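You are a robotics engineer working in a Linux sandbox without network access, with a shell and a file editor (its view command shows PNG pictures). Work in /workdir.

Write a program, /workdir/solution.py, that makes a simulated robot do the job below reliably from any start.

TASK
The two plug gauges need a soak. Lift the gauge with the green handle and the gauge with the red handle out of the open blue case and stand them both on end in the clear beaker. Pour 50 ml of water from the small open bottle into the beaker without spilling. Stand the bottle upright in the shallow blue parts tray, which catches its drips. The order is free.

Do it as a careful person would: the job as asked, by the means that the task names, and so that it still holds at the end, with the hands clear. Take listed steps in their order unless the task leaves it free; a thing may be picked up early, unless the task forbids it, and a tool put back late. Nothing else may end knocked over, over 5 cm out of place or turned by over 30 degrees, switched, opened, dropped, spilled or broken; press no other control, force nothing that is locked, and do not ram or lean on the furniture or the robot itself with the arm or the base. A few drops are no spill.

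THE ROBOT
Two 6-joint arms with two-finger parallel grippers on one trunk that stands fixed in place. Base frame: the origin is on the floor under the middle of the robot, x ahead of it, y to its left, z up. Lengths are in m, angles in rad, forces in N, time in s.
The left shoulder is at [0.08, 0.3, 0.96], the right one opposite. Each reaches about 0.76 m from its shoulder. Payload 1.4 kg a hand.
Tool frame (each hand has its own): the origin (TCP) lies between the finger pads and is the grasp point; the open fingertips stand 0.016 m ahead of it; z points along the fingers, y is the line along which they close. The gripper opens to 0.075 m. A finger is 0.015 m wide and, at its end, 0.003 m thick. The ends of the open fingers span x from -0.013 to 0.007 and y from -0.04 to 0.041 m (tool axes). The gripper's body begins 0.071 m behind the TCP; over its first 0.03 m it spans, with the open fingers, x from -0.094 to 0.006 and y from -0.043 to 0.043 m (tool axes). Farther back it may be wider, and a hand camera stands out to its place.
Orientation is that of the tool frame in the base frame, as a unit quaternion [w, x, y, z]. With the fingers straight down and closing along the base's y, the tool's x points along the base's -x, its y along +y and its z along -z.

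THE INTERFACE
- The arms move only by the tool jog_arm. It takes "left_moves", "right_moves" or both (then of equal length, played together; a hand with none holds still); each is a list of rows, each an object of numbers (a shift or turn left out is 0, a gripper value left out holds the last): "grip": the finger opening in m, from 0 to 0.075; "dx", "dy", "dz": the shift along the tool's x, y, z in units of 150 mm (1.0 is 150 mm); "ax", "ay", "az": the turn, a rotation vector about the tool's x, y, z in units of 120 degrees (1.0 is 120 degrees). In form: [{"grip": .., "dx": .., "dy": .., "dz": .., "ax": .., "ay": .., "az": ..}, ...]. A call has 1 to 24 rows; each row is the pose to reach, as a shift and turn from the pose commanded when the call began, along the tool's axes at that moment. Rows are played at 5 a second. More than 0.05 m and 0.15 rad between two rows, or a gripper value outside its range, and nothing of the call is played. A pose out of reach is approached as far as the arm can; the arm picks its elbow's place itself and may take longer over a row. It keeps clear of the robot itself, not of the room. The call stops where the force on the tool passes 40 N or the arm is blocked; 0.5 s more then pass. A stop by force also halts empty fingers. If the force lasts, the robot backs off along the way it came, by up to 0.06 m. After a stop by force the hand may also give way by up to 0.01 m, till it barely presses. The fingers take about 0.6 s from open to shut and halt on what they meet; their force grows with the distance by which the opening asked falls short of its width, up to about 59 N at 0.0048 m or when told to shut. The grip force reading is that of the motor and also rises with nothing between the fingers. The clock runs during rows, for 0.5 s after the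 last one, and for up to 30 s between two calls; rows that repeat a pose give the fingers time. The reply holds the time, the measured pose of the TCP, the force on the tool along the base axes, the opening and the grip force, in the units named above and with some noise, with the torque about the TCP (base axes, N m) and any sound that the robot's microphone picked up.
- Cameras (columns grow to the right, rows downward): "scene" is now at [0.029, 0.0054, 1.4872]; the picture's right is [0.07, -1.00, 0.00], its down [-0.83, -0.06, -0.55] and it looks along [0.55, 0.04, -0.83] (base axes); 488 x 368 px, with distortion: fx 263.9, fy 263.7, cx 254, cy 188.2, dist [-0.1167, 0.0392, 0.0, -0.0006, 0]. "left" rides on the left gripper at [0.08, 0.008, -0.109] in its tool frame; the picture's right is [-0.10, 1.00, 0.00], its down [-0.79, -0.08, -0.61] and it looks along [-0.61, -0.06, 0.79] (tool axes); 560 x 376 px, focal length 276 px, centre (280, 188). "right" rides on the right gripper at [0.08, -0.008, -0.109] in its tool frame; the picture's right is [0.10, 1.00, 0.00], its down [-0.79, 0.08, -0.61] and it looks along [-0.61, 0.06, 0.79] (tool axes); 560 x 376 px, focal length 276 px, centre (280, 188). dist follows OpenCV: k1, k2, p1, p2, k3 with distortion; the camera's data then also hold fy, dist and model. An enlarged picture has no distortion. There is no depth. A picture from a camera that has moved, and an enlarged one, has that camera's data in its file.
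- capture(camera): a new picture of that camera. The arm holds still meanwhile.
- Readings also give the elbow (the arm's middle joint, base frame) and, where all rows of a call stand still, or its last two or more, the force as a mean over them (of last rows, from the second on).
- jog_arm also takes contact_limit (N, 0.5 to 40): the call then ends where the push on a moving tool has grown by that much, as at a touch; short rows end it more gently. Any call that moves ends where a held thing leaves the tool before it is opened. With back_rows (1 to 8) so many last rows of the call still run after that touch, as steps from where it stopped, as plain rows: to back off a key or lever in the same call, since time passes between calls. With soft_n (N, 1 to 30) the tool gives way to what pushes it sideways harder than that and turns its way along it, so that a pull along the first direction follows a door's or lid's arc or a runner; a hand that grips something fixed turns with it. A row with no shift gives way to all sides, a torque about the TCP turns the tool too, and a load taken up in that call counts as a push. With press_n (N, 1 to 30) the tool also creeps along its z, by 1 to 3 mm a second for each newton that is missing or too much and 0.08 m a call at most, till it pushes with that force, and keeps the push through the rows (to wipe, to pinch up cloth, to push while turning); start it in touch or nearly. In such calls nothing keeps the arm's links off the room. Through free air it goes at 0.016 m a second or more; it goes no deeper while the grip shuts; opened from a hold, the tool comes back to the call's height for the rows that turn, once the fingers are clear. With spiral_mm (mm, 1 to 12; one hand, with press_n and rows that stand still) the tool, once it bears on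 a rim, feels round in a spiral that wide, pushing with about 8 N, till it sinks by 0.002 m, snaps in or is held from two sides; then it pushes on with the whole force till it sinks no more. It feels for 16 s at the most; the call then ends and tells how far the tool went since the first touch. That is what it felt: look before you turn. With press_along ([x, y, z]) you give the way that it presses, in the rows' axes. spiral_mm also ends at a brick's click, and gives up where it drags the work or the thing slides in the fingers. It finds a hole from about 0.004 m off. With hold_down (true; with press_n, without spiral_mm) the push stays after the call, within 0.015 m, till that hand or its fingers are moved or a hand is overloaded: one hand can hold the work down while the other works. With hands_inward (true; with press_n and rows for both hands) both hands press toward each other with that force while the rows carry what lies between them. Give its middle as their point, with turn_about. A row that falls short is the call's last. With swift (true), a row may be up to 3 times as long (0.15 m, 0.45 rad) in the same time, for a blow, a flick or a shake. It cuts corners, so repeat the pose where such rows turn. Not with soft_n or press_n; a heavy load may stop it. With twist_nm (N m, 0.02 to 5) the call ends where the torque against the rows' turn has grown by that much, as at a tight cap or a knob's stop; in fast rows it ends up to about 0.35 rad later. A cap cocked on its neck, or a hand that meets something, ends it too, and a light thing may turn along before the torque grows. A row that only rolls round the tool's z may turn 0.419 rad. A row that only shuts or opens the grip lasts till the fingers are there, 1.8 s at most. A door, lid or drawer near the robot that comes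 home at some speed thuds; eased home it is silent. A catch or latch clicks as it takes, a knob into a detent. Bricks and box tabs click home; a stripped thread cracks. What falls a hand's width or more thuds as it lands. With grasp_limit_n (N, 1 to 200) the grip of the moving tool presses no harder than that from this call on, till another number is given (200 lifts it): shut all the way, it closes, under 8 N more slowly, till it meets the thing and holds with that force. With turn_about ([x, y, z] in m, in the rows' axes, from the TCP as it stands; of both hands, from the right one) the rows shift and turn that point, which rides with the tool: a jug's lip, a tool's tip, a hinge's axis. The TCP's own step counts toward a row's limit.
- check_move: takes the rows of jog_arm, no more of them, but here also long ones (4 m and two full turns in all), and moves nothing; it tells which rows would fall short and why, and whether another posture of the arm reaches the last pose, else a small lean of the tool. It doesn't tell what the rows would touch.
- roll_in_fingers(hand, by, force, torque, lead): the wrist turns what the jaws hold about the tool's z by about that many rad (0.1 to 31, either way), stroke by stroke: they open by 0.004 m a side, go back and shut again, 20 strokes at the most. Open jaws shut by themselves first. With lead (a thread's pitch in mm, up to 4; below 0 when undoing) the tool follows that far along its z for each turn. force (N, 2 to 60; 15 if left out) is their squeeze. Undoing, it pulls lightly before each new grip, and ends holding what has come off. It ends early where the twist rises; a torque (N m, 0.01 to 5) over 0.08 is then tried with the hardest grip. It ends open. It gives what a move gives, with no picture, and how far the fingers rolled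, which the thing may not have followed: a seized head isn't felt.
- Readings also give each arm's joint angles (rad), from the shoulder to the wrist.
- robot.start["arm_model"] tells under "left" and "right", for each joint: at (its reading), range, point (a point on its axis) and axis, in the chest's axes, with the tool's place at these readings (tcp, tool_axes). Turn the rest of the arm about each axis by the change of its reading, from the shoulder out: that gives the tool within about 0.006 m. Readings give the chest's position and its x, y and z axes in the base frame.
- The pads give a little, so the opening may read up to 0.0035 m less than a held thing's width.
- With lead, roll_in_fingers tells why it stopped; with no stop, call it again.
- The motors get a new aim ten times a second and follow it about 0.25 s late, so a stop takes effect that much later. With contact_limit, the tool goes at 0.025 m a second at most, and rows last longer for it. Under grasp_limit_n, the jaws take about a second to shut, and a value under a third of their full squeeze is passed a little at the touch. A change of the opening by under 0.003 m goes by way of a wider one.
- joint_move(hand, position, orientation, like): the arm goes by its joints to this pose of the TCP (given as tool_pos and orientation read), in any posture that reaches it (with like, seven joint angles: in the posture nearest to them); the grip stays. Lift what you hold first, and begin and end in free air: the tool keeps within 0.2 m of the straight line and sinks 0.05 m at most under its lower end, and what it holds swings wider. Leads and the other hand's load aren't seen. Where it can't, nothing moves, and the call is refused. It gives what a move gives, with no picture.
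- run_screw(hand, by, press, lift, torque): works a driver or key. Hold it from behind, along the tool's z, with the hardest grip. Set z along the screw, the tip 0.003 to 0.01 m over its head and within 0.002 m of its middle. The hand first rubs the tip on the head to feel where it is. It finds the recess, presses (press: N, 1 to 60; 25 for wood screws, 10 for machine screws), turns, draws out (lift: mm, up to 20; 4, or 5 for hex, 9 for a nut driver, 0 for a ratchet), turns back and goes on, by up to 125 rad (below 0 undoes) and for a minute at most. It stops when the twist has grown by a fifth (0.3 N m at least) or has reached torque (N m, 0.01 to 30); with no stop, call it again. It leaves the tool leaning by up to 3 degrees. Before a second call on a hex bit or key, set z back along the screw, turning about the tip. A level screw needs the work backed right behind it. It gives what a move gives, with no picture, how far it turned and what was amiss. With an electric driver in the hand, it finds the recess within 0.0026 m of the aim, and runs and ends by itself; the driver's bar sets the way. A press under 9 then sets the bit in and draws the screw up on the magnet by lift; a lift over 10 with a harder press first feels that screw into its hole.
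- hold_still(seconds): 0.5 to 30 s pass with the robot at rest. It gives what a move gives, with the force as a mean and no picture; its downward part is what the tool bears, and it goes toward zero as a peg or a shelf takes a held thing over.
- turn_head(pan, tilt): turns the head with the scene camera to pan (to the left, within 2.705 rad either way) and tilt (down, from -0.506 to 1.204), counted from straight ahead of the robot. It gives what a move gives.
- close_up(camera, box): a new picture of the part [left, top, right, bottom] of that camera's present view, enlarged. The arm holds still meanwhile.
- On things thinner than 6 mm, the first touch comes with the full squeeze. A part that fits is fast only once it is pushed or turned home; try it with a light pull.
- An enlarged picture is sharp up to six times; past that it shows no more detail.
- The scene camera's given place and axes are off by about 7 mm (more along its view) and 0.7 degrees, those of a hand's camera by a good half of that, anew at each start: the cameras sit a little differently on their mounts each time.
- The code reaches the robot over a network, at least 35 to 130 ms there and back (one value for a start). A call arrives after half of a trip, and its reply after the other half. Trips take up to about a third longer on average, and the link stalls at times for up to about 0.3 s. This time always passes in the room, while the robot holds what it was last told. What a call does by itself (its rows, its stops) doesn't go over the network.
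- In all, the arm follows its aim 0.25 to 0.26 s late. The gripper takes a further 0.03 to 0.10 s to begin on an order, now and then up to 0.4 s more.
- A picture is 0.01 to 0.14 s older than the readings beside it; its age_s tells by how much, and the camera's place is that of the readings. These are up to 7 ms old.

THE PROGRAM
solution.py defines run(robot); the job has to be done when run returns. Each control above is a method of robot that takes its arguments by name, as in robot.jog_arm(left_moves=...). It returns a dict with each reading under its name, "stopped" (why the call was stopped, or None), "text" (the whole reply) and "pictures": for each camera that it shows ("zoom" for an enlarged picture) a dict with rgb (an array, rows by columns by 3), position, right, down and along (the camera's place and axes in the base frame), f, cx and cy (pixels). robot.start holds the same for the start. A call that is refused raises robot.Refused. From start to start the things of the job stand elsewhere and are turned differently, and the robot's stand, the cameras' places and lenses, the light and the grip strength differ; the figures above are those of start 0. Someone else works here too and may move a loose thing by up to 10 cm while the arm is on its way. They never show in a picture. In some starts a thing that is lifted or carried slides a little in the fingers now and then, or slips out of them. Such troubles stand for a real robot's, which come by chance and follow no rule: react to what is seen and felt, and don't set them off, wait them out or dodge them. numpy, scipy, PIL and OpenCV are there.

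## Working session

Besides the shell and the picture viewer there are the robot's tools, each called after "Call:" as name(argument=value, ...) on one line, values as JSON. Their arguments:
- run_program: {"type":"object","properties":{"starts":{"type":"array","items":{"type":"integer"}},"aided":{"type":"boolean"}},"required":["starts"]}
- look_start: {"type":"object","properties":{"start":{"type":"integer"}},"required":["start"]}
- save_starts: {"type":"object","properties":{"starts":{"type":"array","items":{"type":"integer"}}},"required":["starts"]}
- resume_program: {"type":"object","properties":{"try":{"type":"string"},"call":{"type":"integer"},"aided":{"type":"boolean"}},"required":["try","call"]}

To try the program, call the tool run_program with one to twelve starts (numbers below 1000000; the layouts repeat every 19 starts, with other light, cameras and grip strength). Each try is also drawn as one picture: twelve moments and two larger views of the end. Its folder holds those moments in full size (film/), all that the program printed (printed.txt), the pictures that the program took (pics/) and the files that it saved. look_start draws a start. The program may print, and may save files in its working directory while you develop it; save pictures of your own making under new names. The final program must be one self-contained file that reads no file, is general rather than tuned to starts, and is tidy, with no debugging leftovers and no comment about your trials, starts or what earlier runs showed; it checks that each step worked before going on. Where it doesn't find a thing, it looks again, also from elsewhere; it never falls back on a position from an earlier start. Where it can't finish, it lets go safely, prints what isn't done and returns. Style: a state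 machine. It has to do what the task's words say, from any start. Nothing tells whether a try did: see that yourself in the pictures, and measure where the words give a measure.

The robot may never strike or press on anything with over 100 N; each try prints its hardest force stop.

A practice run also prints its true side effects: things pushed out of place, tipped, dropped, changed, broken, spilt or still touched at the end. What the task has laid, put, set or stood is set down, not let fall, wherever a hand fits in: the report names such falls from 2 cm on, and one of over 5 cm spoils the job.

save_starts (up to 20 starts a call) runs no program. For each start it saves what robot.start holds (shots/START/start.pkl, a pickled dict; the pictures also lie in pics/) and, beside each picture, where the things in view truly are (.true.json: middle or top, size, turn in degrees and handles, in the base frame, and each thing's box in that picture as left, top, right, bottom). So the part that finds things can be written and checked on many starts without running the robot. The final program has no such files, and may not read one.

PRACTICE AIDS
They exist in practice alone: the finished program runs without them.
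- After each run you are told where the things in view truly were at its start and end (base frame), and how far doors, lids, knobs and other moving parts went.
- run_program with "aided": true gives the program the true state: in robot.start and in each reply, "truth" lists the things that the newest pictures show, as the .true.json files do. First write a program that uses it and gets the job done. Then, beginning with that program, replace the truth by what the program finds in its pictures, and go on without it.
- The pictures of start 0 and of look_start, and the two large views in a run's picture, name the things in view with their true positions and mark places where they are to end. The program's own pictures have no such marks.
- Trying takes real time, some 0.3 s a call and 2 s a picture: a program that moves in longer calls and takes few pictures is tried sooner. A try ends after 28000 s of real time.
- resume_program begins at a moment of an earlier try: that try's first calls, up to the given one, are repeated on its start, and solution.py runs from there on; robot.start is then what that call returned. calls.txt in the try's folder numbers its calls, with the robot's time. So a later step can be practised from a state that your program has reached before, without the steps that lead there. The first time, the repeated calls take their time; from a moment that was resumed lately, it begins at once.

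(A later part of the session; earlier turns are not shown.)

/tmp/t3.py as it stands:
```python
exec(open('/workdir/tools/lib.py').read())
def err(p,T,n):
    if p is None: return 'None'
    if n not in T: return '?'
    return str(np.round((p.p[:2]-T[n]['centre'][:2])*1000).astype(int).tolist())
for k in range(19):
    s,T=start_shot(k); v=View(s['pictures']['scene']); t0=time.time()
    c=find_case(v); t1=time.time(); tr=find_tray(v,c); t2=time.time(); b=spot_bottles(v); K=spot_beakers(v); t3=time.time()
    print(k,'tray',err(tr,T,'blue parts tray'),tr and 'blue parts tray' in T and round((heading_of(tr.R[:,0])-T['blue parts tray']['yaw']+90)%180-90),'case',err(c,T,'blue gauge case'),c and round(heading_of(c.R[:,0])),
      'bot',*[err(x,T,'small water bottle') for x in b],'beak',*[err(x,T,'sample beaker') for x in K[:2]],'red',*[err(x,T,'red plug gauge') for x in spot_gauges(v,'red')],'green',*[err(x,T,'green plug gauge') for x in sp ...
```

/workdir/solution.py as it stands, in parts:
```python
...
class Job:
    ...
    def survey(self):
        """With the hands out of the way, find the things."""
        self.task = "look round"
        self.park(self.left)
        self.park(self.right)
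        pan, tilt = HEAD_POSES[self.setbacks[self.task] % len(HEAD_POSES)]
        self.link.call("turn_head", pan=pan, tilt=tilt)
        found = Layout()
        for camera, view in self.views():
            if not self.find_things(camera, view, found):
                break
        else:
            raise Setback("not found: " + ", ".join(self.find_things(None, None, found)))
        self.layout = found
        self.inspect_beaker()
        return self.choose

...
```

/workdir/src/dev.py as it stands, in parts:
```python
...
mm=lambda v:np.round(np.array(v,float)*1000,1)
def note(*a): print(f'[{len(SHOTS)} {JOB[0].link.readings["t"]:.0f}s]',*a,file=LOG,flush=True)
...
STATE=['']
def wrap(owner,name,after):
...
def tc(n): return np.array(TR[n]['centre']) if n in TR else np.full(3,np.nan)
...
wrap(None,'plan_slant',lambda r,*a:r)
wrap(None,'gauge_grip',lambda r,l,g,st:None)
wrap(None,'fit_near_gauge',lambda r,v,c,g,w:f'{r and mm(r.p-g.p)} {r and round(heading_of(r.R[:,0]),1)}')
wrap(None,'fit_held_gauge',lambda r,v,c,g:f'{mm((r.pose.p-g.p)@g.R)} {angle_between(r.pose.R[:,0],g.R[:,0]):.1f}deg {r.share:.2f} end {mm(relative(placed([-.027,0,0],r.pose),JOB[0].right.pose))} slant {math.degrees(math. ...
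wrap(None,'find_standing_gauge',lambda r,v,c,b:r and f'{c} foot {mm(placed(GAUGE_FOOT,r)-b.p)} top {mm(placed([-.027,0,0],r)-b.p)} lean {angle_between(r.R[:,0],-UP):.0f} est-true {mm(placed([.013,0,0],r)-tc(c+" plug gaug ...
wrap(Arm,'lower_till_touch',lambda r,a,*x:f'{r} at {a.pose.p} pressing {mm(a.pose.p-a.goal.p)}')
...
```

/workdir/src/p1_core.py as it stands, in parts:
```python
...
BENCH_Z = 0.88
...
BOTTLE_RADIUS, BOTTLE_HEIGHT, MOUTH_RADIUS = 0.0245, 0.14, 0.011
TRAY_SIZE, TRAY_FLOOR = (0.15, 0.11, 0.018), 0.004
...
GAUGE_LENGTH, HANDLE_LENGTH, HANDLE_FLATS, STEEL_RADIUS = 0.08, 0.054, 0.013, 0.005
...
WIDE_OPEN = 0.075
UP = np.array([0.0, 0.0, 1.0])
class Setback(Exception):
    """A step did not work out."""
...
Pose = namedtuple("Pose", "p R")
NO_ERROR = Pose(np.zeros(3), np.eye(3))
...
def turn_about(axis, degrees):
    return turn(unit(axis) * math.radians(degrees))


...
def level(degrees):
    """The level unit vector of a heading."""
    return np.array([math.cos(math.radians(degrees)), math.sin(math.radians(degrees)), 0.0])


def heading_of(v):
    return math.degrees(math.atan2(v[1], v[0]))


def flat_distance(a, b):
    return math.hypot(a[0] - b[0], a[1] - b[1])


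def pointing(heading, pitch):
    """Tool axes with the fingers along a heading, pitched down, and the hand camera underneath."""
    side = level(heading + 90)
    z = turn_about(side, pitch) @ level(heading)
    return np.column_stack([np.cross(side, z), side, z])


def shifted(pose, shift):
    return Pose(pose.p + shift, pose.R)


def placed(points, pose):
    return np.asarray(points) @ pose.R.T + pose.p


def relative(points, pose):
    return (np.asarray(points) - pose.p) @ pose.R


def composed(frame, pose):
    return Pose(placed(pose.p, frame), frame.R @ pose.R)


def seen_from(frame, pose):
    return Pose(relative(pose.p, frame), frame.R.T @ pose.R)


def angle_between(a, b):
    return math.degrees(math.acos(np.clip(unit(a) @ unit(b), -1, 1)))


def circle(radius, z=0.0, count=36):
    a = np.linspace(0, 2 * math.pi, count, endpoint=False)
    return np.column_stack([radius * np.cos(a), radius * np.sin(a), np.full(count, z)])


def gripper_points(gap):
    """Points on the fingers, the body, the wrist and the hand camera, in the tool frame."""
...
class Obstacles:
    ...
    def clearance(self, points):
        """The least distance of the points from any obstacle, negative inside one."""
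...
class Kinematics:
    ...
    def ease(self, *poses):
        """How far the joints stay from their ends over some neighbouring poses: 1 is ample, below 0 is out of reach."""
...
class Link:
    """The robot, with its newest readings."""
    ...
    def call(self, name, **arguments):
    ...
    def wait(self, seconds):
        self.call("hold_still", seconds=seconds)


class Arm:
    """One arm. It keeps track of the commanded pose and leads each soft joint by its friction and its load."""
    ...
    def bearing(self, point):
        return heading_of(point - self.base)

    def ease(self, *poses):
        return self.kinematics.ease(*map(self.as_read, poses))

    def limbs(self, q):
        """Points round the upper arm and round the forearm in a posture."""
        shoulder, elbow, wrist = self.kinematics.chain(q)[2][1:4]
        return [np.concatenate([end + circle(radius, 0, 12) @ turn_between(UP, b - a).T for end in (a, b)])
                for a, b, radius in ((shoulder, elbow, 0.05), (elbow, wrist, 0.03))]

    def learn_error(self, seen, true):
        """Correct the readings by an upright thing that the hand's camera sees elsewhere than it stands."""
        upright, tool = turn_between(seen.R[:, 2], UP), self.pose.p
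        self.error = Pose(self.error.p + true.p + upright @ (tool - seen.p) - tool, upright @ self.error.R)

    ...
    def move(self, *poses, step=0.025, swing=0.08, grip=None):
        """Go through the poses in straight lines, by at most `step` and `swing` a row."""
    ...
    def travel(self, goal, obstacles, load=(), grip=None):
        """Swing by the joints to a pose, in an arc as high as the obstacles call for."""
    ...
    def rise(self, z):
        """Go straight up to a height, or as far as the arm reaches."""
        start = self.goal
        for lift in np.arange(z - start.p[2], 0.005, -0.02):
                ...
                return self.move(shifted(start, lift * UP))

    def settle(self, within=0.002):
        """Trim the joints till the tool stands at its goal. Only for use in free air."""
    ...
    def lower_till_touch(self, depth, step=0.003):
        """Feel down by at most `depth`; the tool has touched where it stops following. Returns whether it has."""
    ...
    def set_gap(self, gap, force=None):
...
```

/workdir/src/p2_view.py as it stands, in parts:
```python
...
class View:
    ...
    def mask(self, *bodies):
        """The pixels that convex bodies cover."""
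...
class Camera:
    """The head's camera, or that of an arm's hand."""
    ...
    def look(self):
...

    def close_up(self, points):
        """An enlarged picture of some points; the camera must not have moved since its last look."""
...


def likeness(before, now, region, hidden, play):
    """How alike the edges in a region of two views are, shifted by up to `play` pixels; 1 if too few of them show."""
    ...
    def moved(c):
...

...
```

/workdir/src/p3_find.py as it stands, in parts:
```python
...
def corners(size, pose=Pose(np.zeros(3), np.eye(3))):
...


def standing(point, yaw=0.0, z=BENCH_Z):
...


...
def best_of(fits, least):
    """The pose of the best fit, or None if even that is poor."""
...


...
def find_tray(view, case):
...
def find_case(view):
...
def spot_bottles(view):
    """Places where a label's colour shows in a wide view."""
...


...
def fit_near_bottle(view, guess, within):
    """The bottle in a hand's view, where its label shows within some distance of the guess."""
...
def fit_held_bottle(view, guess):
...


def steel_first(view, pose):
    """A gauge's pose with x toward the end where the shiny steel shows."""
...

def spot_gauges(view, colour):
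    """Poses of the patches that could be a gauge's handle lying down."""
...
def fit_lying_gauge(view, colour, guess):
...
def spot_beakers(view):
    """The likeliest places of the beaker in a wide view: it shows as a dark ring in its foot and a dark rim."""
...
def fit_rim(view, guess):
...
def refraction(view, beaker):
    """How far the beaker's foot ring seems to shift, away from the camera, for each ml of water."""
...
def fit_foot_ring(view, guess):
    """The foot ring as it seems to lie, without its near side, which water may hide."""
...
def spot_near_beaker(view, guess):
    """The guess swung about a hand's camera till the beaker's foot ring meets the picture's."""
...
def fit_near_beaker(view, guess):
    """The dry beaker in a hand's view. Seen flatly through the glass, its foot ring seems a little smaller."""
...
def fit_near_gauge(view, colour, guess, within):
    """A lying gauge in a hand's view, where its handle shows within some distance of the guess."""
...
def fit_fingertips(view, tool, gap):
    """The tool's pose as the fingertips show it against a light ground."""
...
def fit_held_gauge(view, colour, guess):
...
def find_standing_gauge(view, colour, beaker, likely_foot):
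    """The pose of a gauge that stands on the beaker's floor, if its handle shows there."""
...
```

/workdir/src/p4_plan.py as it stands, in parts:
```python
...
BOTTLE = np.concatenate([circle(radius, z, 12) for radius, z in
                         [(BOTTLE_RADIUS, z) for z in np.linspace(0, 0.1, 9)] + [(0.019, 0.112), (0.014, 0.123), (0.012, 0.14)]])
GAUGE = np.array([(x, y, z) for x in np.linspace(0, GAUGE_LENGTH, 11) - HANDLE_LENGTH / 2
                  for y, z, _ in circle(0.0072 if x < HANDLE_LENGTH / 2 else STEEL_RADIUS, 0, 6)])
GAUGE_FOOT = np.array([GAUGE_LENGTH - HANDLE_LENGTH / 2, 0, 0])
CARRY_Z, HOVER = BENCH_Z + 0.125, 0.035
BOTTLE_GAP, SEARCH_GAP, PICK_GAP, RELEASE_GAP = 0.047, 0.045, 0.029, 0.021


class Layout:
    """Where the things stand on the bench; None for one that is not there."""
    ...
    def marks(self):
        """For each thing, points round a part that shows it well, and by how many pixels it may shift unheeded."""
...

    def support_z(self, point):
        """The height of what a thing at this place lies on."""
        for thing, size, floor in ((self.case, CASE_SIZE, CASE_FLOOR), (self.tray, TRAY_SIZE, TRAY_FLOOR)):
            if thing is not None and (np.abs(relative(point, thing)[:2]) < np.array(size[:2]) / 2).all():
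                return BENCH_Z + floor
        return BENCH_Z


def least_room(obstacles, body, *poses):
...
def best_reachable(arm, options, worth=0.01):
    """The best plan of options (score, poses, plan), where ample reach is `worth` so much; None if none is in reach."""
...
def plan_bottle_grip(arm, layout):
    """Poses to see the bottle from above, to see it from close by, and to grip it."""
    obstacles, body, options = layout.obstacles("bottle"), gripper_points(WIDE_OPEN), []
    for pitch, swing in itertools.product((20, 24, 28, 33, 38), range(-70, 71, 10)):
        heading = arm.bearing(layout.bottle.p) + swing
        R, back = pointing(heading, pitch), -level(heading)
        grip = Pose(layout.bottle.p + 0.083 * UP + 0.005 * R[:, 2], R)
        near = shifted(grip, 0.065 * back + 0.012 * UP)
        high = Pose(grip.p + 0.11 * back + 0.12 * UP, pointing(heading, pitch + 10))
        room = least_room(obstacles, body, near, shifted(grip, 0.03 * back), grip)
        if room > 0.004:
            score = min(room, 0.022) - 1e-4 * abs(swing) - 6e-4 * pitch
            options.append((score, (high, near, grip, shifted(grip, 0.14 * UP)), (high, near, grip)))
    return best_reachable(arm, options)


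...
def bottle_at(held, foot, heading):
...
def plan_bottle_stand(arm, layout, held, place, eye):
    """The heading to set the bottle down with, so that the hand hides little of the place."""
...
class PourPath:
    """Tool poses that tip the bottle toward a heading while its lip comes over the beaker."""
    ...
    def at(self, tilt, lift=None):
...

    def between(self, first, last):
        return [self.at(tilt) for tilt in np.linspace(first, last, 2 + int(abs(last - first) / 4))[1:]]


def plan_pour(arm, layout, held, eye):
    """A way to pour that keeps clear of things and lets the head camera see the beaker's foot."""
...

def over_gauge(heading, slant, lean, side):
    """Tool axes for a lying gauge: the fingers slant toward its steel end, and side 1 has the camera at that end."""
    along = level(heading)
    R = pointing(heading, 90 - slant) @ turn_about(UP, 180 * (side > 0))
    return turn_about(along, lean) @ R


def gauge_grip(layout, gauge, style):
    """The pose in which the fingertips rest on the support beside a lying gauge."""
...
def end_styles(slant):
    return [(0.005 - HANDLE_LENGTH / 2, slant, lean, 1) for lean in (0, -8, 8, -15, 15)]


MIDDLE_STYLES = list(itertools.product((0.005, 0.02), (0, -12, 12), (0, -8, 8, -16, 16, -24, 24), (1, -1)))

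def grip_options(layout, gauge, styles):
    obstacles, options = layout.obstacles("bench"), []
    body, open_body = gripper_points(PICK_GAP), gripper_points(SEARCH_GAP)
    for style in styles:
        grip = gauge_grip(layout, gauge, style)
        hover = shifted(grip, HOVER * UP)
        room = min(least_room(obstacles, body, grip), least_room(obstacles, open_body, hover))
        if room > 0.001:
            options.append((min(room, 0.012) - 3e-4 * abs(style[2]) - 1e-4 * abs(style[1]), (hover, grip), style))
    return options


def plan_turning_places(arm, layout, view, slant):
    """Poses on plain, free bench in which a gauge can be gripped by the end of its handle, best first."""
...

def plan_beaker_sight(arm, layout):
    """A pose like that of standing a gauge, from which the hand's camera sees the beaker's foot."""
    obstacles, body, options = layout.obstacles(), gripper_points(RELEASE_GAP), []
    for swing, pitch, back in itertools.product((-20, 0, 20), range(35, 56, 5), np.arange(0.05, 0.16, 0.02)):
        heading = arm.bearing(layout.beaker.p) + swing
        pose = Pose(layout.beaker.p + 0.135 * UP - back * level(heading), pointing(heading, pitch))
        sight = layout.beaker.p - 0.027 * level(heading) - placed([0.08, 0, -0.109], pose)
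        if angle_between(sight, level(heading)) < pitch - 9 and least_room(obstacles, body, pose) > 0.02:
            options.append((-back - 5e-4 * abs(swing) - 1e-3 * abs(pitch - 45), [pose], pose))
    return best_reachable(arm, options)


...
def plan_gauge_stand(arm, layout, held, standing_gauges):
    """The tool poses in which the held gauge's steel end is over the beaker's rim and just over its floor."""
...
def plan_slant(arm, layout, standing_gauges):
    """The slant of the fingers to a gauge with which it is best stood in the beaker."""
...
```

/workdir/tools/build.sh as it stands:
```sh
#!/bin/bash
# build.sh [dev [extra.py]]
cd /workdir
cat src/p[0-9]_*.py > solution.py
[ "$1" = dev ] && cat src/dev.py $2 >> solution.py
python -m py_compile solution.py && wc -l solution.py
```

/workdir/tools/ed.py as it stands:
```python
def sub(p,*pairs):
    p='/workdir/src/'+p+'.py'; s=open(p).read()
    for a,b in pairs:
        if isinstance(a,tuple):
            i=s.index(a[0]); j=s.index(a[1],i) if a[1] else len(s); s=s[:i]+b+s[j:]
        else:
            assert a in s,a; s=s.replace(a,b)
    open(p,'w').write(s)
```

View /workdir/view/a.png

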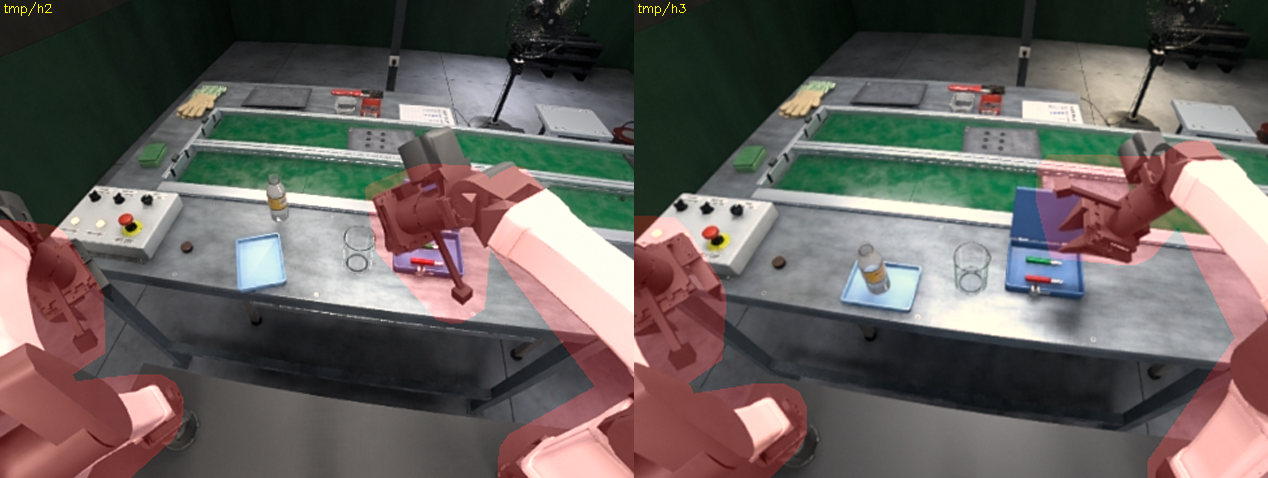

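```bash
cd /workdir; cat > src/p5_job.py <<'E'


# ----------------------------------------------------------------------------------------------------------- the job

WANTED_ML, ML_TOLERANCE, ML_PER_DEGREE = 50, 4, 7
GAUGE_COLOURS = ("red", "green")
HEAD_POSES = [(0.15, 0.9), (-0.2, 0.8), (0.45, 1.0)]
BEAKER_HULL = corners((0.1, 0.1, 0.11)) + 0.045 * UP
BOTTLE_HULL = corners((0.11, 0.11, 0.14)) + 0.07 * UP
GAUGE_HULL = corners((0.16, 0.12, 0.02))
MOST_SETBACKS = 6


class Job:
    """The state machine. Each state is a method that returns the next state; a Setback leads to `recover`."""

    def __init__(self, robot):
        self.link = Link(robot)
        self.left, self.right = Arm(self.link, "left"), Arm(self.link, "right")
        self.head, self.head_pose = Camera(self.link, "scene"), None
        self.layout, self.bare_view, self.alarms = Layout(), None, {}
        self.task, self.setbacks = "look round", Counter()
        self.ml, self.dry_ring, self.dry_tilt, self.path = 0.0, None, 73, None
        self.held_bottle = self.bottle_home = None
        self.held_gauge = self.colour = self.gauge = self.slant = None
        self.standing, self.feet, self.error_at_beaker = {}, {}, None

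    def run(self):
        state = self.get_ready
        while state is not None:
            try:
                state = state()
            except Setback as setback:
                print(f"Setback in '{self.task}': {setback}")
                self.setbacks[self.task] += 1
                state = self.recover if self.setbacks["look round"] < MOST_SETBACKS else self.finish

    # States that look round and choose.

    def get_ready(self):
        """Lift the hands, and learn from the fingertips how each hand's camera sits."""
        for arm, y in ((self.left, 0.3), (self.right, -0.3)):
            way = [Pose(np.array([x, y, z]), pointing(0, 75)) for x, z in ((0.27, 1.0), (0.33, 1.06))]
            arm.move(*way[int(arm.pose.p[2] > 1):], grip=0.05)
            for _ in range(2):
                fit = fit_fingertips(arm.camera.look(), arm.pose, arm.gap)
                if fit.share > 0.4:
                    arm.camera.misfit -= relative(fit.pose.p, arm.pose)
                    break
                arm.move(shifted(arm.goal, [0.04, -0.2 * y, 0.01]))
        return self.survey

    def survey(self):
        """With the hands out of the way, find the things and look into the beaker."""
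        self.task, found = "look round", Layout()
        self.park(self.left, self.right)
        for camera, view in self.views():
            lacking = self.find_things(camera, view, found)
            if not lacking:
                break
        if lacking:
            raise Setback("not found: " + ", ".join(lacking))
        self.layout, self.bare_view = found, self.head.wide
        self.park(self.left, self.right)
        self.inspect_beaker()
        self.setbacks["look round"] = 0
        return self.choose

    def choose(self):
        """Take up the first part of the job that is still to do."""
        todo = [task for task in self.unfinished() if self.setbacks[task] < MOST_SETBACKS]
        if not todo:
            return self.finish
        self.task = todo[0]
        if self.error_at_beaker is None and self.ml < 5 and not self.standing and self.setbacks["sight the beaker"] < 3:
            self.task = "sight the beaker"
            return self.sight_beaker
        if "gauge" not in self.task:
            if self.held_bottle is None:
                return self.grip_bottle
            return self.tip_bottle if self.task == "pour" else self.stand_bottle
        if self.held_gauge is not None:
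            by_end = placed([-HANDLE_LENGTH / 2, 0, 0], self.held_gauge)[0] ** 2 < 0.014 ** 2
            return self.stand_gauge if by_end and self.colour in self.task else self.lay_gauge
        self.colour = next(colour for colour in GAUGE_COLOURS if colour in self.task)
        return self.seek_gauge

    def recover(self):
        """After a setback, stop any pouring, see what the hands still hold and look round afresh."""
        self.task = "look round"
        if self.path is not None:
            self.right_bottle()
        self.link.wait(0.5)
        if self.held_bottle is not None and self.left.gap < LEAST_BOTTLE_GAP:
            self.held_bottle = None
        if self.held_gauge is not None and self.right.gap < LEAST_GAUGE_GAP:
            self.held_gauge = None
        return self.survey

    def finish(self):
        """Set down what is still held, clear the hands and tell how things stand."""
        self.task = "let go"
        steps = [(self.held_bottle is not None, lambda: self.set_bottle_down(self.bottle_home)),
                 (self.held_gauge is not None, self.lay_gauge),
                 (True, lambda: self.let_go(self.left)), (True, lambda: self.let_go(self.right))]
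        for needed, step in steps:
            try:
                if needed:
                    step()
            except Setback as setback:
                print(f"Setback in '{self.task}': {setback}")
        undone = self.unfinished()
        print(f"{self.ml:.0f} ml are in the beaker.", f"Not done: {', '.join(undone)}." if undone else "The job is done.")

    # States of the bottle.

    def grip_bottle(self):
        arm = self.left
        arm.error = NO_ERROR
        plan = plan_bottle_grip(arm, self.layout)
        if plan is None:
            raise Setback("no way to the bottle is clear")
        high, near, grip = plan
        arm.travel(high, self.layout.obstacles(), grip=WIDE_OPEN)
        self.glance()
        if fit_near_bottle(arm.camera.look(), self.layout.bottle, 0.05) is None:
            raise Setback("the bottle is not where it was")
        bottle, way = self.layout.bottle, np.zeros(3)
        for _ in range(3):
            arm.move(shifted(near, way))
            arm.settle()
            bottle = fit_near_bottle(arm.camera.look(), bottle, 0.04)
            if bottle is None:
                raise Setback("the bottle is not where it was")
            last, way = way, placed(GRIP_HEIGHT * UP, bottle) - placed(GRIP_HEIGHT * UP, self.layout.bottle)
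            if np.linalg.norm(way - last) < 0.008:
                break
        arm.move(shifted(grip, way), step=0.012)
        arm.set_gap(0, force=35)
        if not 0.043 < arm.gap < 0.052:
            arm.set_gap(WIDE_OPEN)
            raise Setback("the fingers missed the bottle")
        self.held_bottle, self.bottle_home = seen_from(grip, self.layout.bottle), self.layout.bottle.p
        self.layout.bottle = None
        arm.move(shifted(arm.goal, 0.04 * UP), step=0.012)
        self.check_bottle()
        self.lift_bottle()
        return self.choose

    def tip_bottle(self):
        """Bring the bottle's lip over the beaker, tipped nearly as far as where water comes."""
        arm = self.left
        path = plan_pour(arm, self.layout, self.held_bottle, self.head.wide.pose.p)
        if path is None:
            raise Setback("no way to pour is clear")
        arm.move(path.at(0))
        self.glance()
        self.check_bottle()
        self.path = path.holding(self.held_bottle)
        arm.move(*self.path.between(0, 55), swing=0.07)
        arm.settle()
        if self.ml < 5:
            self.sight_beaker_with(arm)
        self.check_bottle()
        self.path = path.holding(self.held_bottle)
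        arm.move(*self.path.between(55, self.dry_tilt), swing=0.04)
        arm.settle()
        self.glance()
        return self.pour

    def pour(self):
        """Tip the bottle farther little by little, and read the level each time the water has come to rest."""
        hull, tilt = placed(BEAKER_HULL, self.layout.beaker), self.dry_tilt
        start_ml, start_ring = self.ml, self.ring_place(self.head.close_up(hull))
        while self.ml < WANTED_ML - 1.5:
            if tilt > 103:
                raise Setback("no more water comes")
            if self.check_bottle():
                self.path = self.path.holding(self.held_bottle)
            tilt += float(np.clip(0.75 * (WANTED_ML - self.ml) / ML_PER_DEGREE, 0.4, 2))
            self.dry_tilt = max(tilt - 6, self.dry_tilt)
            self.left.move(self.path.at(tilt))
            for pause in (2.5, 2, 2, 2, 2):
                self.link.wait(pause)
                view = self.head.close_up(hull)
                last, self.ml = self.ml, start_ml + self.ml_between(view, start_ring, self.ring_place(view))
                if abs(self.ml - last) < 1 + 0.05 * (WANTED_ML - self.ml) or min(self.ml, last) > WANTED_ML:
                    break
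        return self.right_bottle

    def right_bottle(self):
        """Tip the bottle back the way it came."""
        path, self.path = self.path, None
        tilt = angle_between(self.left.goal.R @ path.held.R[:, 2], UP)
        self.left.move(*path.between(tilt, 0), swing=0.07)
        return self.survey

    def stand_bottle(self):
        self.set_bottle_down(self.layout.tray.p + TRAY_FLOOR * UP)
        return self.survey

    # States of the gauges.

    def sight_beaker(self):
        """While the beaker is dry and its foot shows clearly, learn how far the right arm's readings are off there."""
        arm = self.right
        pose = plan_beaker_sight(arm, self.layout)
        if pose is None:
            raise Setback("the beaker is out of reach")
        arm.travel(shifted(pose, 0.04 * UP - 0.02 * pose.R[:, 2]), self.layout.obstacles(), grip=RELEASE_GAP)
        self.glance()
        arm.move(pose)
        arm.settle()
        self.glance()
        self.sight_beaker_with(arm)
        self.error_at_beaker, arm.error = arm.error, NO_ERROR
        self.park(arm)
        return self.choose

    def seek_gauge(self):
        for camera, view in self.views():
            for guess in spot_gauges(view, self.colour):
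                if flat_distance(guess.p, self.layout.beaker.p) > 0.045:
                    close = camera.close_up(placed(GAUGE_HULL, guess))
                    z = self.layout.support_z(guess.p) + HANDLE_FLATS / 2
                    found = best_of((fit_lying_gauge(close, self.colour, standing(g.p, heading_of(g.R[:, 0]), z))
                                     for g in spot_gauges(close, self.colour)), 0.45)
                    if found is not None:
                        self.gauge = steel_first(close, found)
                        self.slant = plan_slant(self.right, self.layout, self.standing.values())
                        return self.grip_gauge
        raise Setback(f"the {self.colour} gauge is not to be seen")

    def grip_gauge(self):
        """Grip the lying gauge by the end of its handle, or else by its middle to lay it down where that can be done."""
        arm, gauge = self.right, self.gauge
        arm.error = NO_ERROR
        at_end = best_reachable(arm, grip_options(self.layout, gauge, end_styles(self.slant)))
        style = at_end or best_reachable(arm, grip_options(self.layout, gauge, MIDDLE_STYLES))
        if style is None:
            raise Setback("no way to the gauge is clear")
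        hover = shifted(gauge_grip(self.layout, gauge, style), HOVER * UP)
        if flat_distance(arm.pose.p, hover.p) > 0.1:
            arm.travel(plan_above(arm, self.layout, hover), self.layout.obstacles(), grip=SEARCH_GAP)
            self.glance()
            arm.move(hover)
        else:
            arm.travel(hover, self.layout.obstacles(), grip=SEARCH_GAP)
        for _ in range(3):
            arm.settle()
            seen = fit_near_gauge(arm.camera.look(), self.colour, gauge, 0.04)
            if seen is None or angle_between(seen.R[:, 0], self.gauge.R[:, 0]) > 25:
                raise Setback("the gauge is not where it was")
            gauge = standing(seen.p, heading_of(seen.R[:, 0]), gauge.p[2])
            grip = gauge_grip(self.layout, gauge, style)
            arm.move(shifted(grip, HOVER * UP))
            last, hover = hover, arm.goal
            if np.linalg.norm(hover.p - last.p) < 0.007:
                break
        arm.move(shifted(grip, 0.012 * UP), step=0.012, grip=PICK_GAP)
        if not arm.lower_till_touch(0.04):
            raise Setback("the fingertips met nothing")
        arm.set_gap(0, force=45)
        if not 0.0105 < arm.gap < 0.0165:
            arm.set_gap(PICK_GAP)
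            raise Setback("the fingers missed the gauge's handle")
        lying = standing(gauge.p, heading_of(gauge.R[:, 0]), self.layout.support_z(gauge.p) + 0.007)
        self.held_gauge = seen_from(grip, Pose(lying.p, lying.R @ turn_about([1, 0, 0], 90 + style.lean)))
        self.held_gauge.p[1] = 0
        arm.move(shifted(grip, HOVER * UP), step=0.012)
        self.check_gauge()
        return self.stand_gauge if at_end else self.lay_gauge

    def lay_gauge(self):
        """Lay the held gauge on free bench, turned so that the end of its handle can be gripped."""
        arm = self.right
        arm.error = NO_ERROR
        down = plan_gauge_lay(arm, self.layout, self.bare_view, self.held_gauge, self.slant)
        if down is None:
            raise Setback("no free place to lay the gauge down")
        arm.rise(BENCH_Z + 0.08)
        high = plan_above(arm, self.layout, shifted(down, HOVER * UP))
        arm.travel(high, self.layout.obstacles(), placed(GAUGE, self.held_gauge))
        self.check_gauge()
        self.glance()
        arm.move(shifted(down, 0.015 * UP))
        if not arm.lower_till_touch(0.04):
            raise Setback("the gauge met nothing")
        arm.move(shifted(arm.goal, 0.003 * UP))
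        lying = composed(arm.pose, self.held_gauge)
        arm.set_gap(PICK_GAP)
        self.held_gauge, self.gauge = None, standing(lying.p, heading_of(lying.R[:, 0]), BENCH_Z + HANDLE_FLATS / 2)
        arm.move(shifted(down, HOVER * UP), step=0.012)
        return self.grip_gauge if self.colour in self.task else self.survey

    def stand_gauge(self):
        """Lower the gauge into the beaker, steel end first, and let it go on the floor."""
        arm = self.right
        arm.error = self.error_at_beaker or NO_ERROR
        for _ in range(3):
            plan = plan_gauge_stand(arm, self.layout, self.held_gauge, self.standing.values())
            if plan is None:
                print("The gauge sits badly in the fingers; it is laid down to be gripped anew.")
                self.setbacks[self.task] += 1
                return self.lay_gauge if self.setbacks[self.task] < MOST_SETBACKS else self.survey
            if flat_distance(arm.pose.p, plan.high.p) > 0.06:
                arm.rise(BENCH_Z + 0.08)
                before = shifted(plan.high, 0.01 * UP - 0.02 * plan.high.R[:, 2] * [1, 1, 0])
                arm.travel(before, self.layout.obstacles(), placed(GAUGE, self.held_gauge))
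            arm.move(plan.high)
            arm.settle()
            if not self.check_gauge():
                break
        self.glance()
        arm.move(shifted(plan.down, 0.045 * UP), step=0.012)
        arm.settle(0.0015)
        self.glance()
        arm.move(plan.down, step=0.006)
        if arm.pose.p[2] - plan.down.p[2] > 0.012:
            raise Setback("the gauge did not go down into the beaker")
        self.feet[self.colour] = placed(GAUGE_FOOT, composed(arm.pose, self.held_gauge)) - self.layout.beaker.p
        arm.set_gap(RELEASE_GAP)
        self.held_gauge = None
        self.link.wait(0.5)
        arm.move(shifted(plan.down, 0.05 * UP), step=0.008)
        return self.survey

    # Looking.

    def unfinished(self):
        tasks = ["pour"] if self.ml < WANTED_ML - ML_TOLERANCE else []
        if not self.layout.bottle_in_tray():
            tasks.append("stand the bottle")
        return tasks + [f"stand the {colour} gauge" for colour in GAUGE_COLOURS if colour not in self.standing]

    def views(self):
        """Ever more pictures of the bench: from the head, its parts enlarged, with the head turned, from free hands."""
        for pan, tilt in HEAD_POSES:
            if self.head_pose != (pan, tilt):
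                self.link.call("turn_head", pan=pan, tilt=tilt)
                self.head_pose, self.bare_view = (pan, tilt), None
            self.bare_view = self.head.look()
            yield self.head, self.head.wide
            for y in (0.3, 0.0, -0.28) if (pan, tilt) == HEAD_POSES[0] else ():
                yield self.head, self.head.close_up(corners((0.36, 0.4, 0.1), standing((0.5, y))))
        for arm, held, y in ((self.left, self.held_bottle, 0.2), (self.right, self.held_gauge, -0.2)):
            if held is None:
                place = np.array([0.28, y, 1.03])
                arm.travel(Pose(place, pointing(arm.bearing(place), 85)), self.layout.obstacles())
                yield arm.camera, arm.camera.look()
                self.park(arm)

    def find_things(self, camera, view, found):
        """Add what a view shows to a layout. Returns the names of the things that it still lacks."""
        def closer(guesses, hull, fit, least):
            poses = (best_of([fit(camera.close_up(placed(hull, guess)), guess)], least) for guess in guesses)
            return next(filter(None, poses), None)

        found.case = found.case or find_case(view)
        found.tray = found.tray or found.case and find_tray(view, found.case)
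        found.beaker = found.beaker or closer(spot_beakers(view), BEAKER_HULL, fit_rim, 0.4)
        if self.held_bottle is None:
            found.bottle = found.bottle or closer(spot_bottles(view), BOTTLE_HULL, fit_standing_bottle, 0.25)
        return [name for name, pose in vars(found).items() if pose is None and not (name == "bottle" and self.held_bottle)]

    def glance(self):
        """Make sure that none of the things in sight has been moved. An alarm that proved false is not raised again."""
        view, bodies = self.head.look(), []
        for arm in (self.left, self.right):
            bodies += [*arm.limbs(arm.q), placed(gripper_points(arm.gap), arm.pose)]
        if self.held_bottle is not None:
            bodies.append(placed(BOTTLE, composed(self.left.pose, self.held_bottle)))
        hidden = ndimage.binary_dilation(view.mask(*bodies), iterations=4)
        for name, (points, play) in self.layout.marks().items():
            place = points.mean(axis=0)
            false_before = flat_distance(self.alarms.get((self.task, name), UP), place) < 0.003
            if not false_before and likeness(self.bare_view, view, view.mask(points), hidden, play) < 0.55:
                self.alarms[self.task, name] = place
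                raise Setback(f"the {name} has been moved")

    def inspect_beaker(self):
        """See which gauges stand in the beaker; while there are none, read the water level."""
        beaker = self.layout.beaker
        view = self.head.close_up(placed(BEAKER_HULL, beaker))
        poses = {colour: find_standing_gauge(view, colour, beaker, self.feet.get(colour, UP)) for colour in GAUGE_COLOURS}
        self.standing = {colour: pose for colour, pose in poses.items() if pose is not None}
        if not self.standing:
            ring = self.ring_place(view) - fit_rim(view, beaker).pose.p
            if self.ml < 2:
                self.dry_ring = ring
            self.ml = self.ml_between(view, self.dry_ring, ring)

    def ring_place(self, view):
        """Where the beaker's foot ring seems to lie; water shifts it."""
        beaker = self.layout.beaker
        fit = fit_foot_ring(view, shifted(beaker, self.ml * refraction(view, beaker)))
        if fit.share < 0.2 or flat_distance(fit.pose.p, beaker.p) > 0.01:
            raise Setback("the beaker's foot does not show where it was")
        return fit.pose.p

    def ml_between(self, view, ring_before, ring):
        step = refraction(view, self.layout.beaker)
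        return float((ring - ring_before) @ step / (step @ step))

    def sight_beaker_with(self, arm):
        guess = spot_near_beaker(arm.camera.look(), self.layout.beaker)
        fit = fit_near_beaker(arm.camera.close_up(placed(circle(0.045), guess)), guess)
        before = arm.error
        arm.learn_error(fit.pose, self.layout.beaker)
        if fit.share < 0.4 or np.linalg.norm(arm.error.p) > 0.04:
            arm.error = before
            raise Setback("the hand's camera does not see the beaker where it was")

    def check_bottle(self):
        """See how the bottle sits in the fingers. Returns whether it has slid."""
        arm, before = self.left, self.held_bottle
        if arm.gap < LEAST_BOTTLE_GAP:
            raise Setback("the bottle slipped out of the fingers")
        fit = fit_held_bottle(arm.camera.look(), composed(arm.pose, before))
        slide = (seen_from(arm.pose, fit.pose).p - before.p) @ before.R[:, 2]
        if fit.share < 0.35 or abs(slide) < 0.003:
            return False
        self.held_bottle = shifted(before, slide * before.R[:, 2])
        return True

    def check_gauge(self):
        """See how the gauge sits in the fingers. Returns whether it has slid."""
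        arm, before = self.right, self.held_gauge
        if arm.gap < LEAST_GAUGE_GAP:
            raise Setback("the gauge slipped out of the fingers")
        fit = fit_held_gauge(arm.camera.look(), self.colour, composed(arm.pose, before))
        if fit.share < 0.35:
            return False
        self.held_gauge = seen_from(arm.pose, fit.pose)
        return np.linalg.norm(placed(GAUGE_FOOT, self.held_gauge) - placed(GAUGE_FOOT, before)) > 0.004

    # Moves that several states share.

    def park(self, *arms):
        """Take hands out of the head camera's way, with what they hold."""
        for arm in arms:
            side = 1 if arm is self.left else -1
            goal, load = Pose(np.array([0.2, 0.48 * side, 1.03]), pointing(52 * side, 65)), ()
            if arm is self.left and self.held_bottle is not None:
                self.lift_bottle()
                arm.move(bottle_at(self.held_bottle, np.array([0.44, 0.36, CARRY_Z]), 0))
                continue
            if arm is self.right and self.held_gauge is not None:
                goal, load = Pose(np.array([0.44, -0.38, 1.03]), pointing(-12, 50)), placed(GAUGE, self.held_gauge)
            if np.linalg.norm(arm.goal.p - goal.p) > 0.03:
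                arm.rise(BENCH_Z + (0.18 if arm is self.left or len(load) else 0.13))
                arm.error = NO_ERROR
                arm.travel(goal, self.layout.obstacles(), load)

    def lift_bottle(self):
        """Bring the held bottle upright and up to where it clears everything."""
        arm = self.left
        bottle = composed(arm.goal, self.held_bottle)
        if bottle.p[2] < CARRY_Z - 0.01 or angle_between(bottle.R[:, 2], UP) > 5:
            arm.move(bottle_at(self.held_bottle, standing(bottle.p, z=CARRY_Z).p, heading_of(arm.goal.R[:, 2])))
            arm.settle(0.005)

    def set_bottle_down(self, place):
        arm = self.left
        heading = plan_bottle_stand(arm, self.layout, self.held_bottle, place, self.head.wide.pose.p)
        if heading is None:
            raise Setback("no way to set the bottle down is clear")
        self.lift_bottle()
        for height in (CARRY_Z - place[2], 0.035):
            arm.move(bottle_at(self.held_bottle, place + height * UP, heading), step=0.02)
            arm.settle(0.004)
            self.check_bottle()
            self.glance()
        arm.move(bottle_at(self.held_bottle, place + 0.012 * UP, heading), step=0.01)
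        if not arm.lower_till_touch(0.05):
            raise Setback("the bottle met nothing")
        self.glance()
        arm.set_gap(WIDE_OPEN)
        self.held_bottle, self.layout.bottle = None, standing(place)
        arm.move(shifted(arm.goal, 0.02 * UP - 0.055 * level(heading)), step=0.012)

    def let_go(self, arm):
        """Park a hand; a thing that it still holds is first lowered onto whatever is below."""
        if arm is self.left and self.held_bottle is not None or arm is self.right and self.held_gauge is not None:
            self.park(arm)
            arm.lower_till_touch(0.25, step=0.005)
            arm.set_gap(WIDE_OPEN)
            if arm is self.left:
                self.held_bottle = None
            else:
                self.held_gauge = None
            arm.move(shifted(arm.goal, 0.03 * UP - 0.06 * arm.goal.R[:, 2]), step=0.012)
        self.park(arm)


def run(robot):
    Job(robot).run()
E
python3 - <<'E'
exec(open('/workdir/tools/ed.py').read())
sub('p4_plan',
("BOTTLE_GAP, SEARCH_GAP, PICK_GAP, RELEASE_GAP = 0.047, 0.045, 0.029, 0.021\n","BOTTLE_GAP, SEARCH_GAP, PICK_GAP, RELEASE_GAP = 0.047, 0.045, 0.029, 0.021\nLEAST_BOTTLE_GAP, LEAST_GAUGE_GAP = 0.035, 0.008\n"),
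("CARRY_Z, HOVER = BENCH_Z + 0.125, 0.035","CARRY_Z, HOVER, GRIP_HEIGHT = BENCH_Z + 0.125, 0.035, 0.083"),
("layout.bottle.p + 0.083 * UP","layout.bottle.p + GRIP_HEIGHT * UP"),
('''    def support_z(self, point):''','''    def bottle_in_tray(self):
        room = np.array(TRAY_SIZE[:2]) / 2 - BOTTLE_RADIUS
        return self.bottle is not None and (np.abs(relative(self.bottle.p, self.tray)[:2]) < room).all()

    def support_z(self, point):'''),
('''    def between(self, first, last):''','''    def holding(self, held):
        return PourPath(held, self.beaker, self.toward, self.skew)

    def between(self, first, last):'''),
('''def over_gauge(''','''# How a lying gauge is gripped: at which place along it, and with which arguments of `over_gauge`.
Style = namedtuple("Style", "place slant lean side")


def over_gauge('''),
("    return [(0.005 - HANDLE_LENGTH / 2, slant, lean, 1) for","    return [Style(0.005 - HANDLE_LENGTH / 2, slant, lean, 1) for"),
("MIDDLE_STYLES = list(itertools.product((0.005, 0.02), (0, -12, 12), (0, -8, 8, -16, 16, -24, 24), (1, -1)))",
 "MIDDLE_STYLES = [Style(*s) for s in itertools.product((0.005, 0.02), (0, -12, 12), (0, -8, 8, -16, 16, -24, 24), (1, -1))]"),
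("3e-4 * abs(style[2]) - 1e-4 * abs(style[1])","3e-4 * abs(style.lean) - 1e-4 * abs(style.slant)"),
('''def plan_beaker_sight(''','''def plan_gauge_lay(arm, layout, view, held, next_slant):
    """The tool pose that lays the held gauge on the best turning place within reach."""
    slant, side = math.degrees(math.asin(held.R[2, 0])), held.R[0, 0]
    for place in plan_turning_places(arm, layout, view, next_slant):
        options = []
        for lean in (0, -8, 8):
            R = over_gauge(heading_of(place.R[:, 0]), slant, lean, side)
            down = Pose(place.p - R @ held.p, R)
            options.append((-abs(lean), (shifted(down, HOVER * UP), down), down))
        down = best_reachable(arm, options)
        if down is not None:
            return down
    return None


def plan_above(arm, layout, pose):
    """A reachable pose higher up from which the arm can go straight to a pose."""
    obstacles, body, options = layout.obstacles(), gripper_points(SEARCH_GAP), []
    for lift, tip in itertools.product((0.1, 0.07, 0.04), (0, 10, 20, 30)):
        high = Pose(pose.p + lift * UP, turn_about(level(arm.bearing(pose.p) - 90), tip) @ pose.R)
        if least_room(obstacles, body, high) > 0.015:
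            options.append((lift - 0.002 * tip, (high, pose), high))
    return best_reachable(arm, options) or pose


def plan_beaker_sight('''))
sub('p5_job',("                self.head_pose, self.bare_view = (pan, tilt), None\n","                self.head_pose = (pan, tilt)\n"),
("        self.layout, self.bare_view = found, self.head.wide\n","        self.layout = found\n"),
("placed([-HANDLE_LENGTH / 2, 0, 0], self.held_gauge)[0] ** 2 < 0.014 ** 2","abs(placed([-HANDLE_LENGTH / 2, 0, 0], self.held_gauge)[0]) < 0.014"))
sub('dev',("lambda r,v,c,b:r and","lambda r,v,c,b,f:r and"),
("wrap(None,'gauge_grip',lambda r,l,g,st:None)","wrap(None,'likeness',lambda r,*a:f'{r:.2f}' if r<0.75 else None)\nwrap(None,'fit_lying_gauge',lambda r,v,c,g:f'{r.pose.p[:2]} {r.share:.2f} est-true {mm(r.pose.p-tc(c+\" plug gauge\"))}')"))
E
cat > src/x_side.py <<'E'
_sb=Job.stand_bottle
def stand_bottle(self):
    r=_sb(self)
    self.park(self.left); arm=self.right; arm.error=self.error_at_beaker; b=self.layout.beaker
    for sw in (-35,35):
        h=arm.bearing(b.p)+sw; R=pointing(h,38)
        pose=Pose(b.p+0.035*UP-0.17*level(h)-R@[.08,0,-.109],R)
        if self.layout.obstacles().clearance(placed(gripper_points(.021),pose))<0.004 or arm.ease(pose,shifted(pose,.1*UP))<0: note('no side',sw); continue
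        arm.travel(shifted(pose,.1*UP),self.layout.obstacles()); arm.move(pose); arm.settle(); STATE[0]='side'
        arm.camera.look(); arm.camera.close_up(placed(np.r_[circle(.04),circle(.04,.06)],b)); arm.rise(1.08)
    return r
E
tools/build.sh dev; python3 /tmp/t3.py 2>&1 | cut -c1-170 | tail -22
```

```text
1705 solution.py
0 tray [3, 2] -1 case [4, -4] 0 bot [-5, -2] [-167, 247] beak [1, 0] [43, -441] red [0, 4] green [4, 5]
1 tray [-13, 1] 0 case [-10, -1] 2 bot [-22, 0] beak [-12, 0] [-93, -405] red [-13, 9] green [-11, 10]
2 tray [0, -8] -1 case [3, -7] 0 bot [-13, -13] beak [-2, -7] [7, -118] red [-6, 4] green [-5, 4]
3 tray [-3, -2] -1 case ? 0 bot [-12, -11] [-123, 161] beak [-6, 2] [-30, -172] red [-6, 10] green [-5, 10]
4 tray [-3, 16] -1 case [8, 20] 0 bot [-13, 16] beak [0, 17] [-66, -439] red [-2, 25] green [0, 28]
5 tray [-4, -1] 0 case [-3, 1] 0 bot beak [-7, 1] [104, -515] red [-9, 10] green [-9, 9]
6 tray [-2, 3] 1 case [-5, 0] 2 bot [-9, 0] beak [2, 4] [20, -89] red [-3, 8] green [-1, 9]
7 tray [17, 9] -1 case [17, 2] -1 bot [12, 5] beak [12, 3] [210, 291] red [11, 11] green [13, 11]
8 tray [-8, 0] 0 case [0, 0] 0 bot [-17, -4] beak [-9, 1] [-54, -395] red [-9, 7] green [-7, 6]
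9 tray [4, 7] 1 case ? 1 bot [-3, 0] [-63, 89] beak [7, 5] [64, 416] red [4, 11] green [7, 12]
10 tray [5, -4] 0 case [6, -1] -2 bot beak [3, -7] [-81, 218] red [-1, 4] green [0, 4]
11 tray [0, 2] -1 case [1, 4] -1 bot [-9, -7] beak [-5, -1] [-89, -343] red [-6, 10] green [-6, 11]
12 tray [5, -2] 1 case [8, -4] 0 bot [-2, -10] [-138, 111] beak [3, -2] [-84, 265] red [1, 5] green [3, 5]
13 tray [10, -1] 1 case [9, -4] 1 bot [1, -3] beak [12, -2] [-216, 220] red [8, 5] green [12, 5]
14 tray [-2, 3] 0 case [5, 2] 0 bot [-95, 251] [-11, -4] [-118, 92] beak [-1, 3] [-82, -144] red [-2, 10] green [-1, 10]
15 tray [-9, -7] 0 case [-3, -3] 1 bot [-105, 377] [-21, -13] beak [-11, -3] [-149, -222] red [-11, 6] green [-11, 8]
16 tray [5, -1] 1 case [11, -5] 0 bot [-4, -4] beak [5, -2] [-178, 292] red [2, 2] green [6, 2]
17 tray [-12, 4] 0 case [-10, 5] 0 bot [-19, -4] [-62, 108] beak [-14, 7] [-152, -305] red [-17, 14] green [-15, 13]
18 tray [-4, -1] 0 case [1, 0] 0 bot [-15, -5] beak [-8, -4] [-263, -418] red [-9, 8] green [-6, 8]
```

```bash
cd /workdir; python3 - <<'E'
exec(open('/workdir/tools/ed.py').read())
sub('p5_job',("find_standing_gauge(view, colour, beaker, self.feet.get(colour, UP)) for colour in GAUGE_COLOURS}","find_standing_gauge(view, colour, beaker, foot) for colour, foot in self.feet.items()}"),
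("        self.held_gauge.p[1] = 0\n","        self.held_gauge.p[1] = 0\n        self.feet[self.colour] = np.zeros(3)\n"))
E
tools/build.sh dev src/x_side.py
```

```text
1717 solution.py
```

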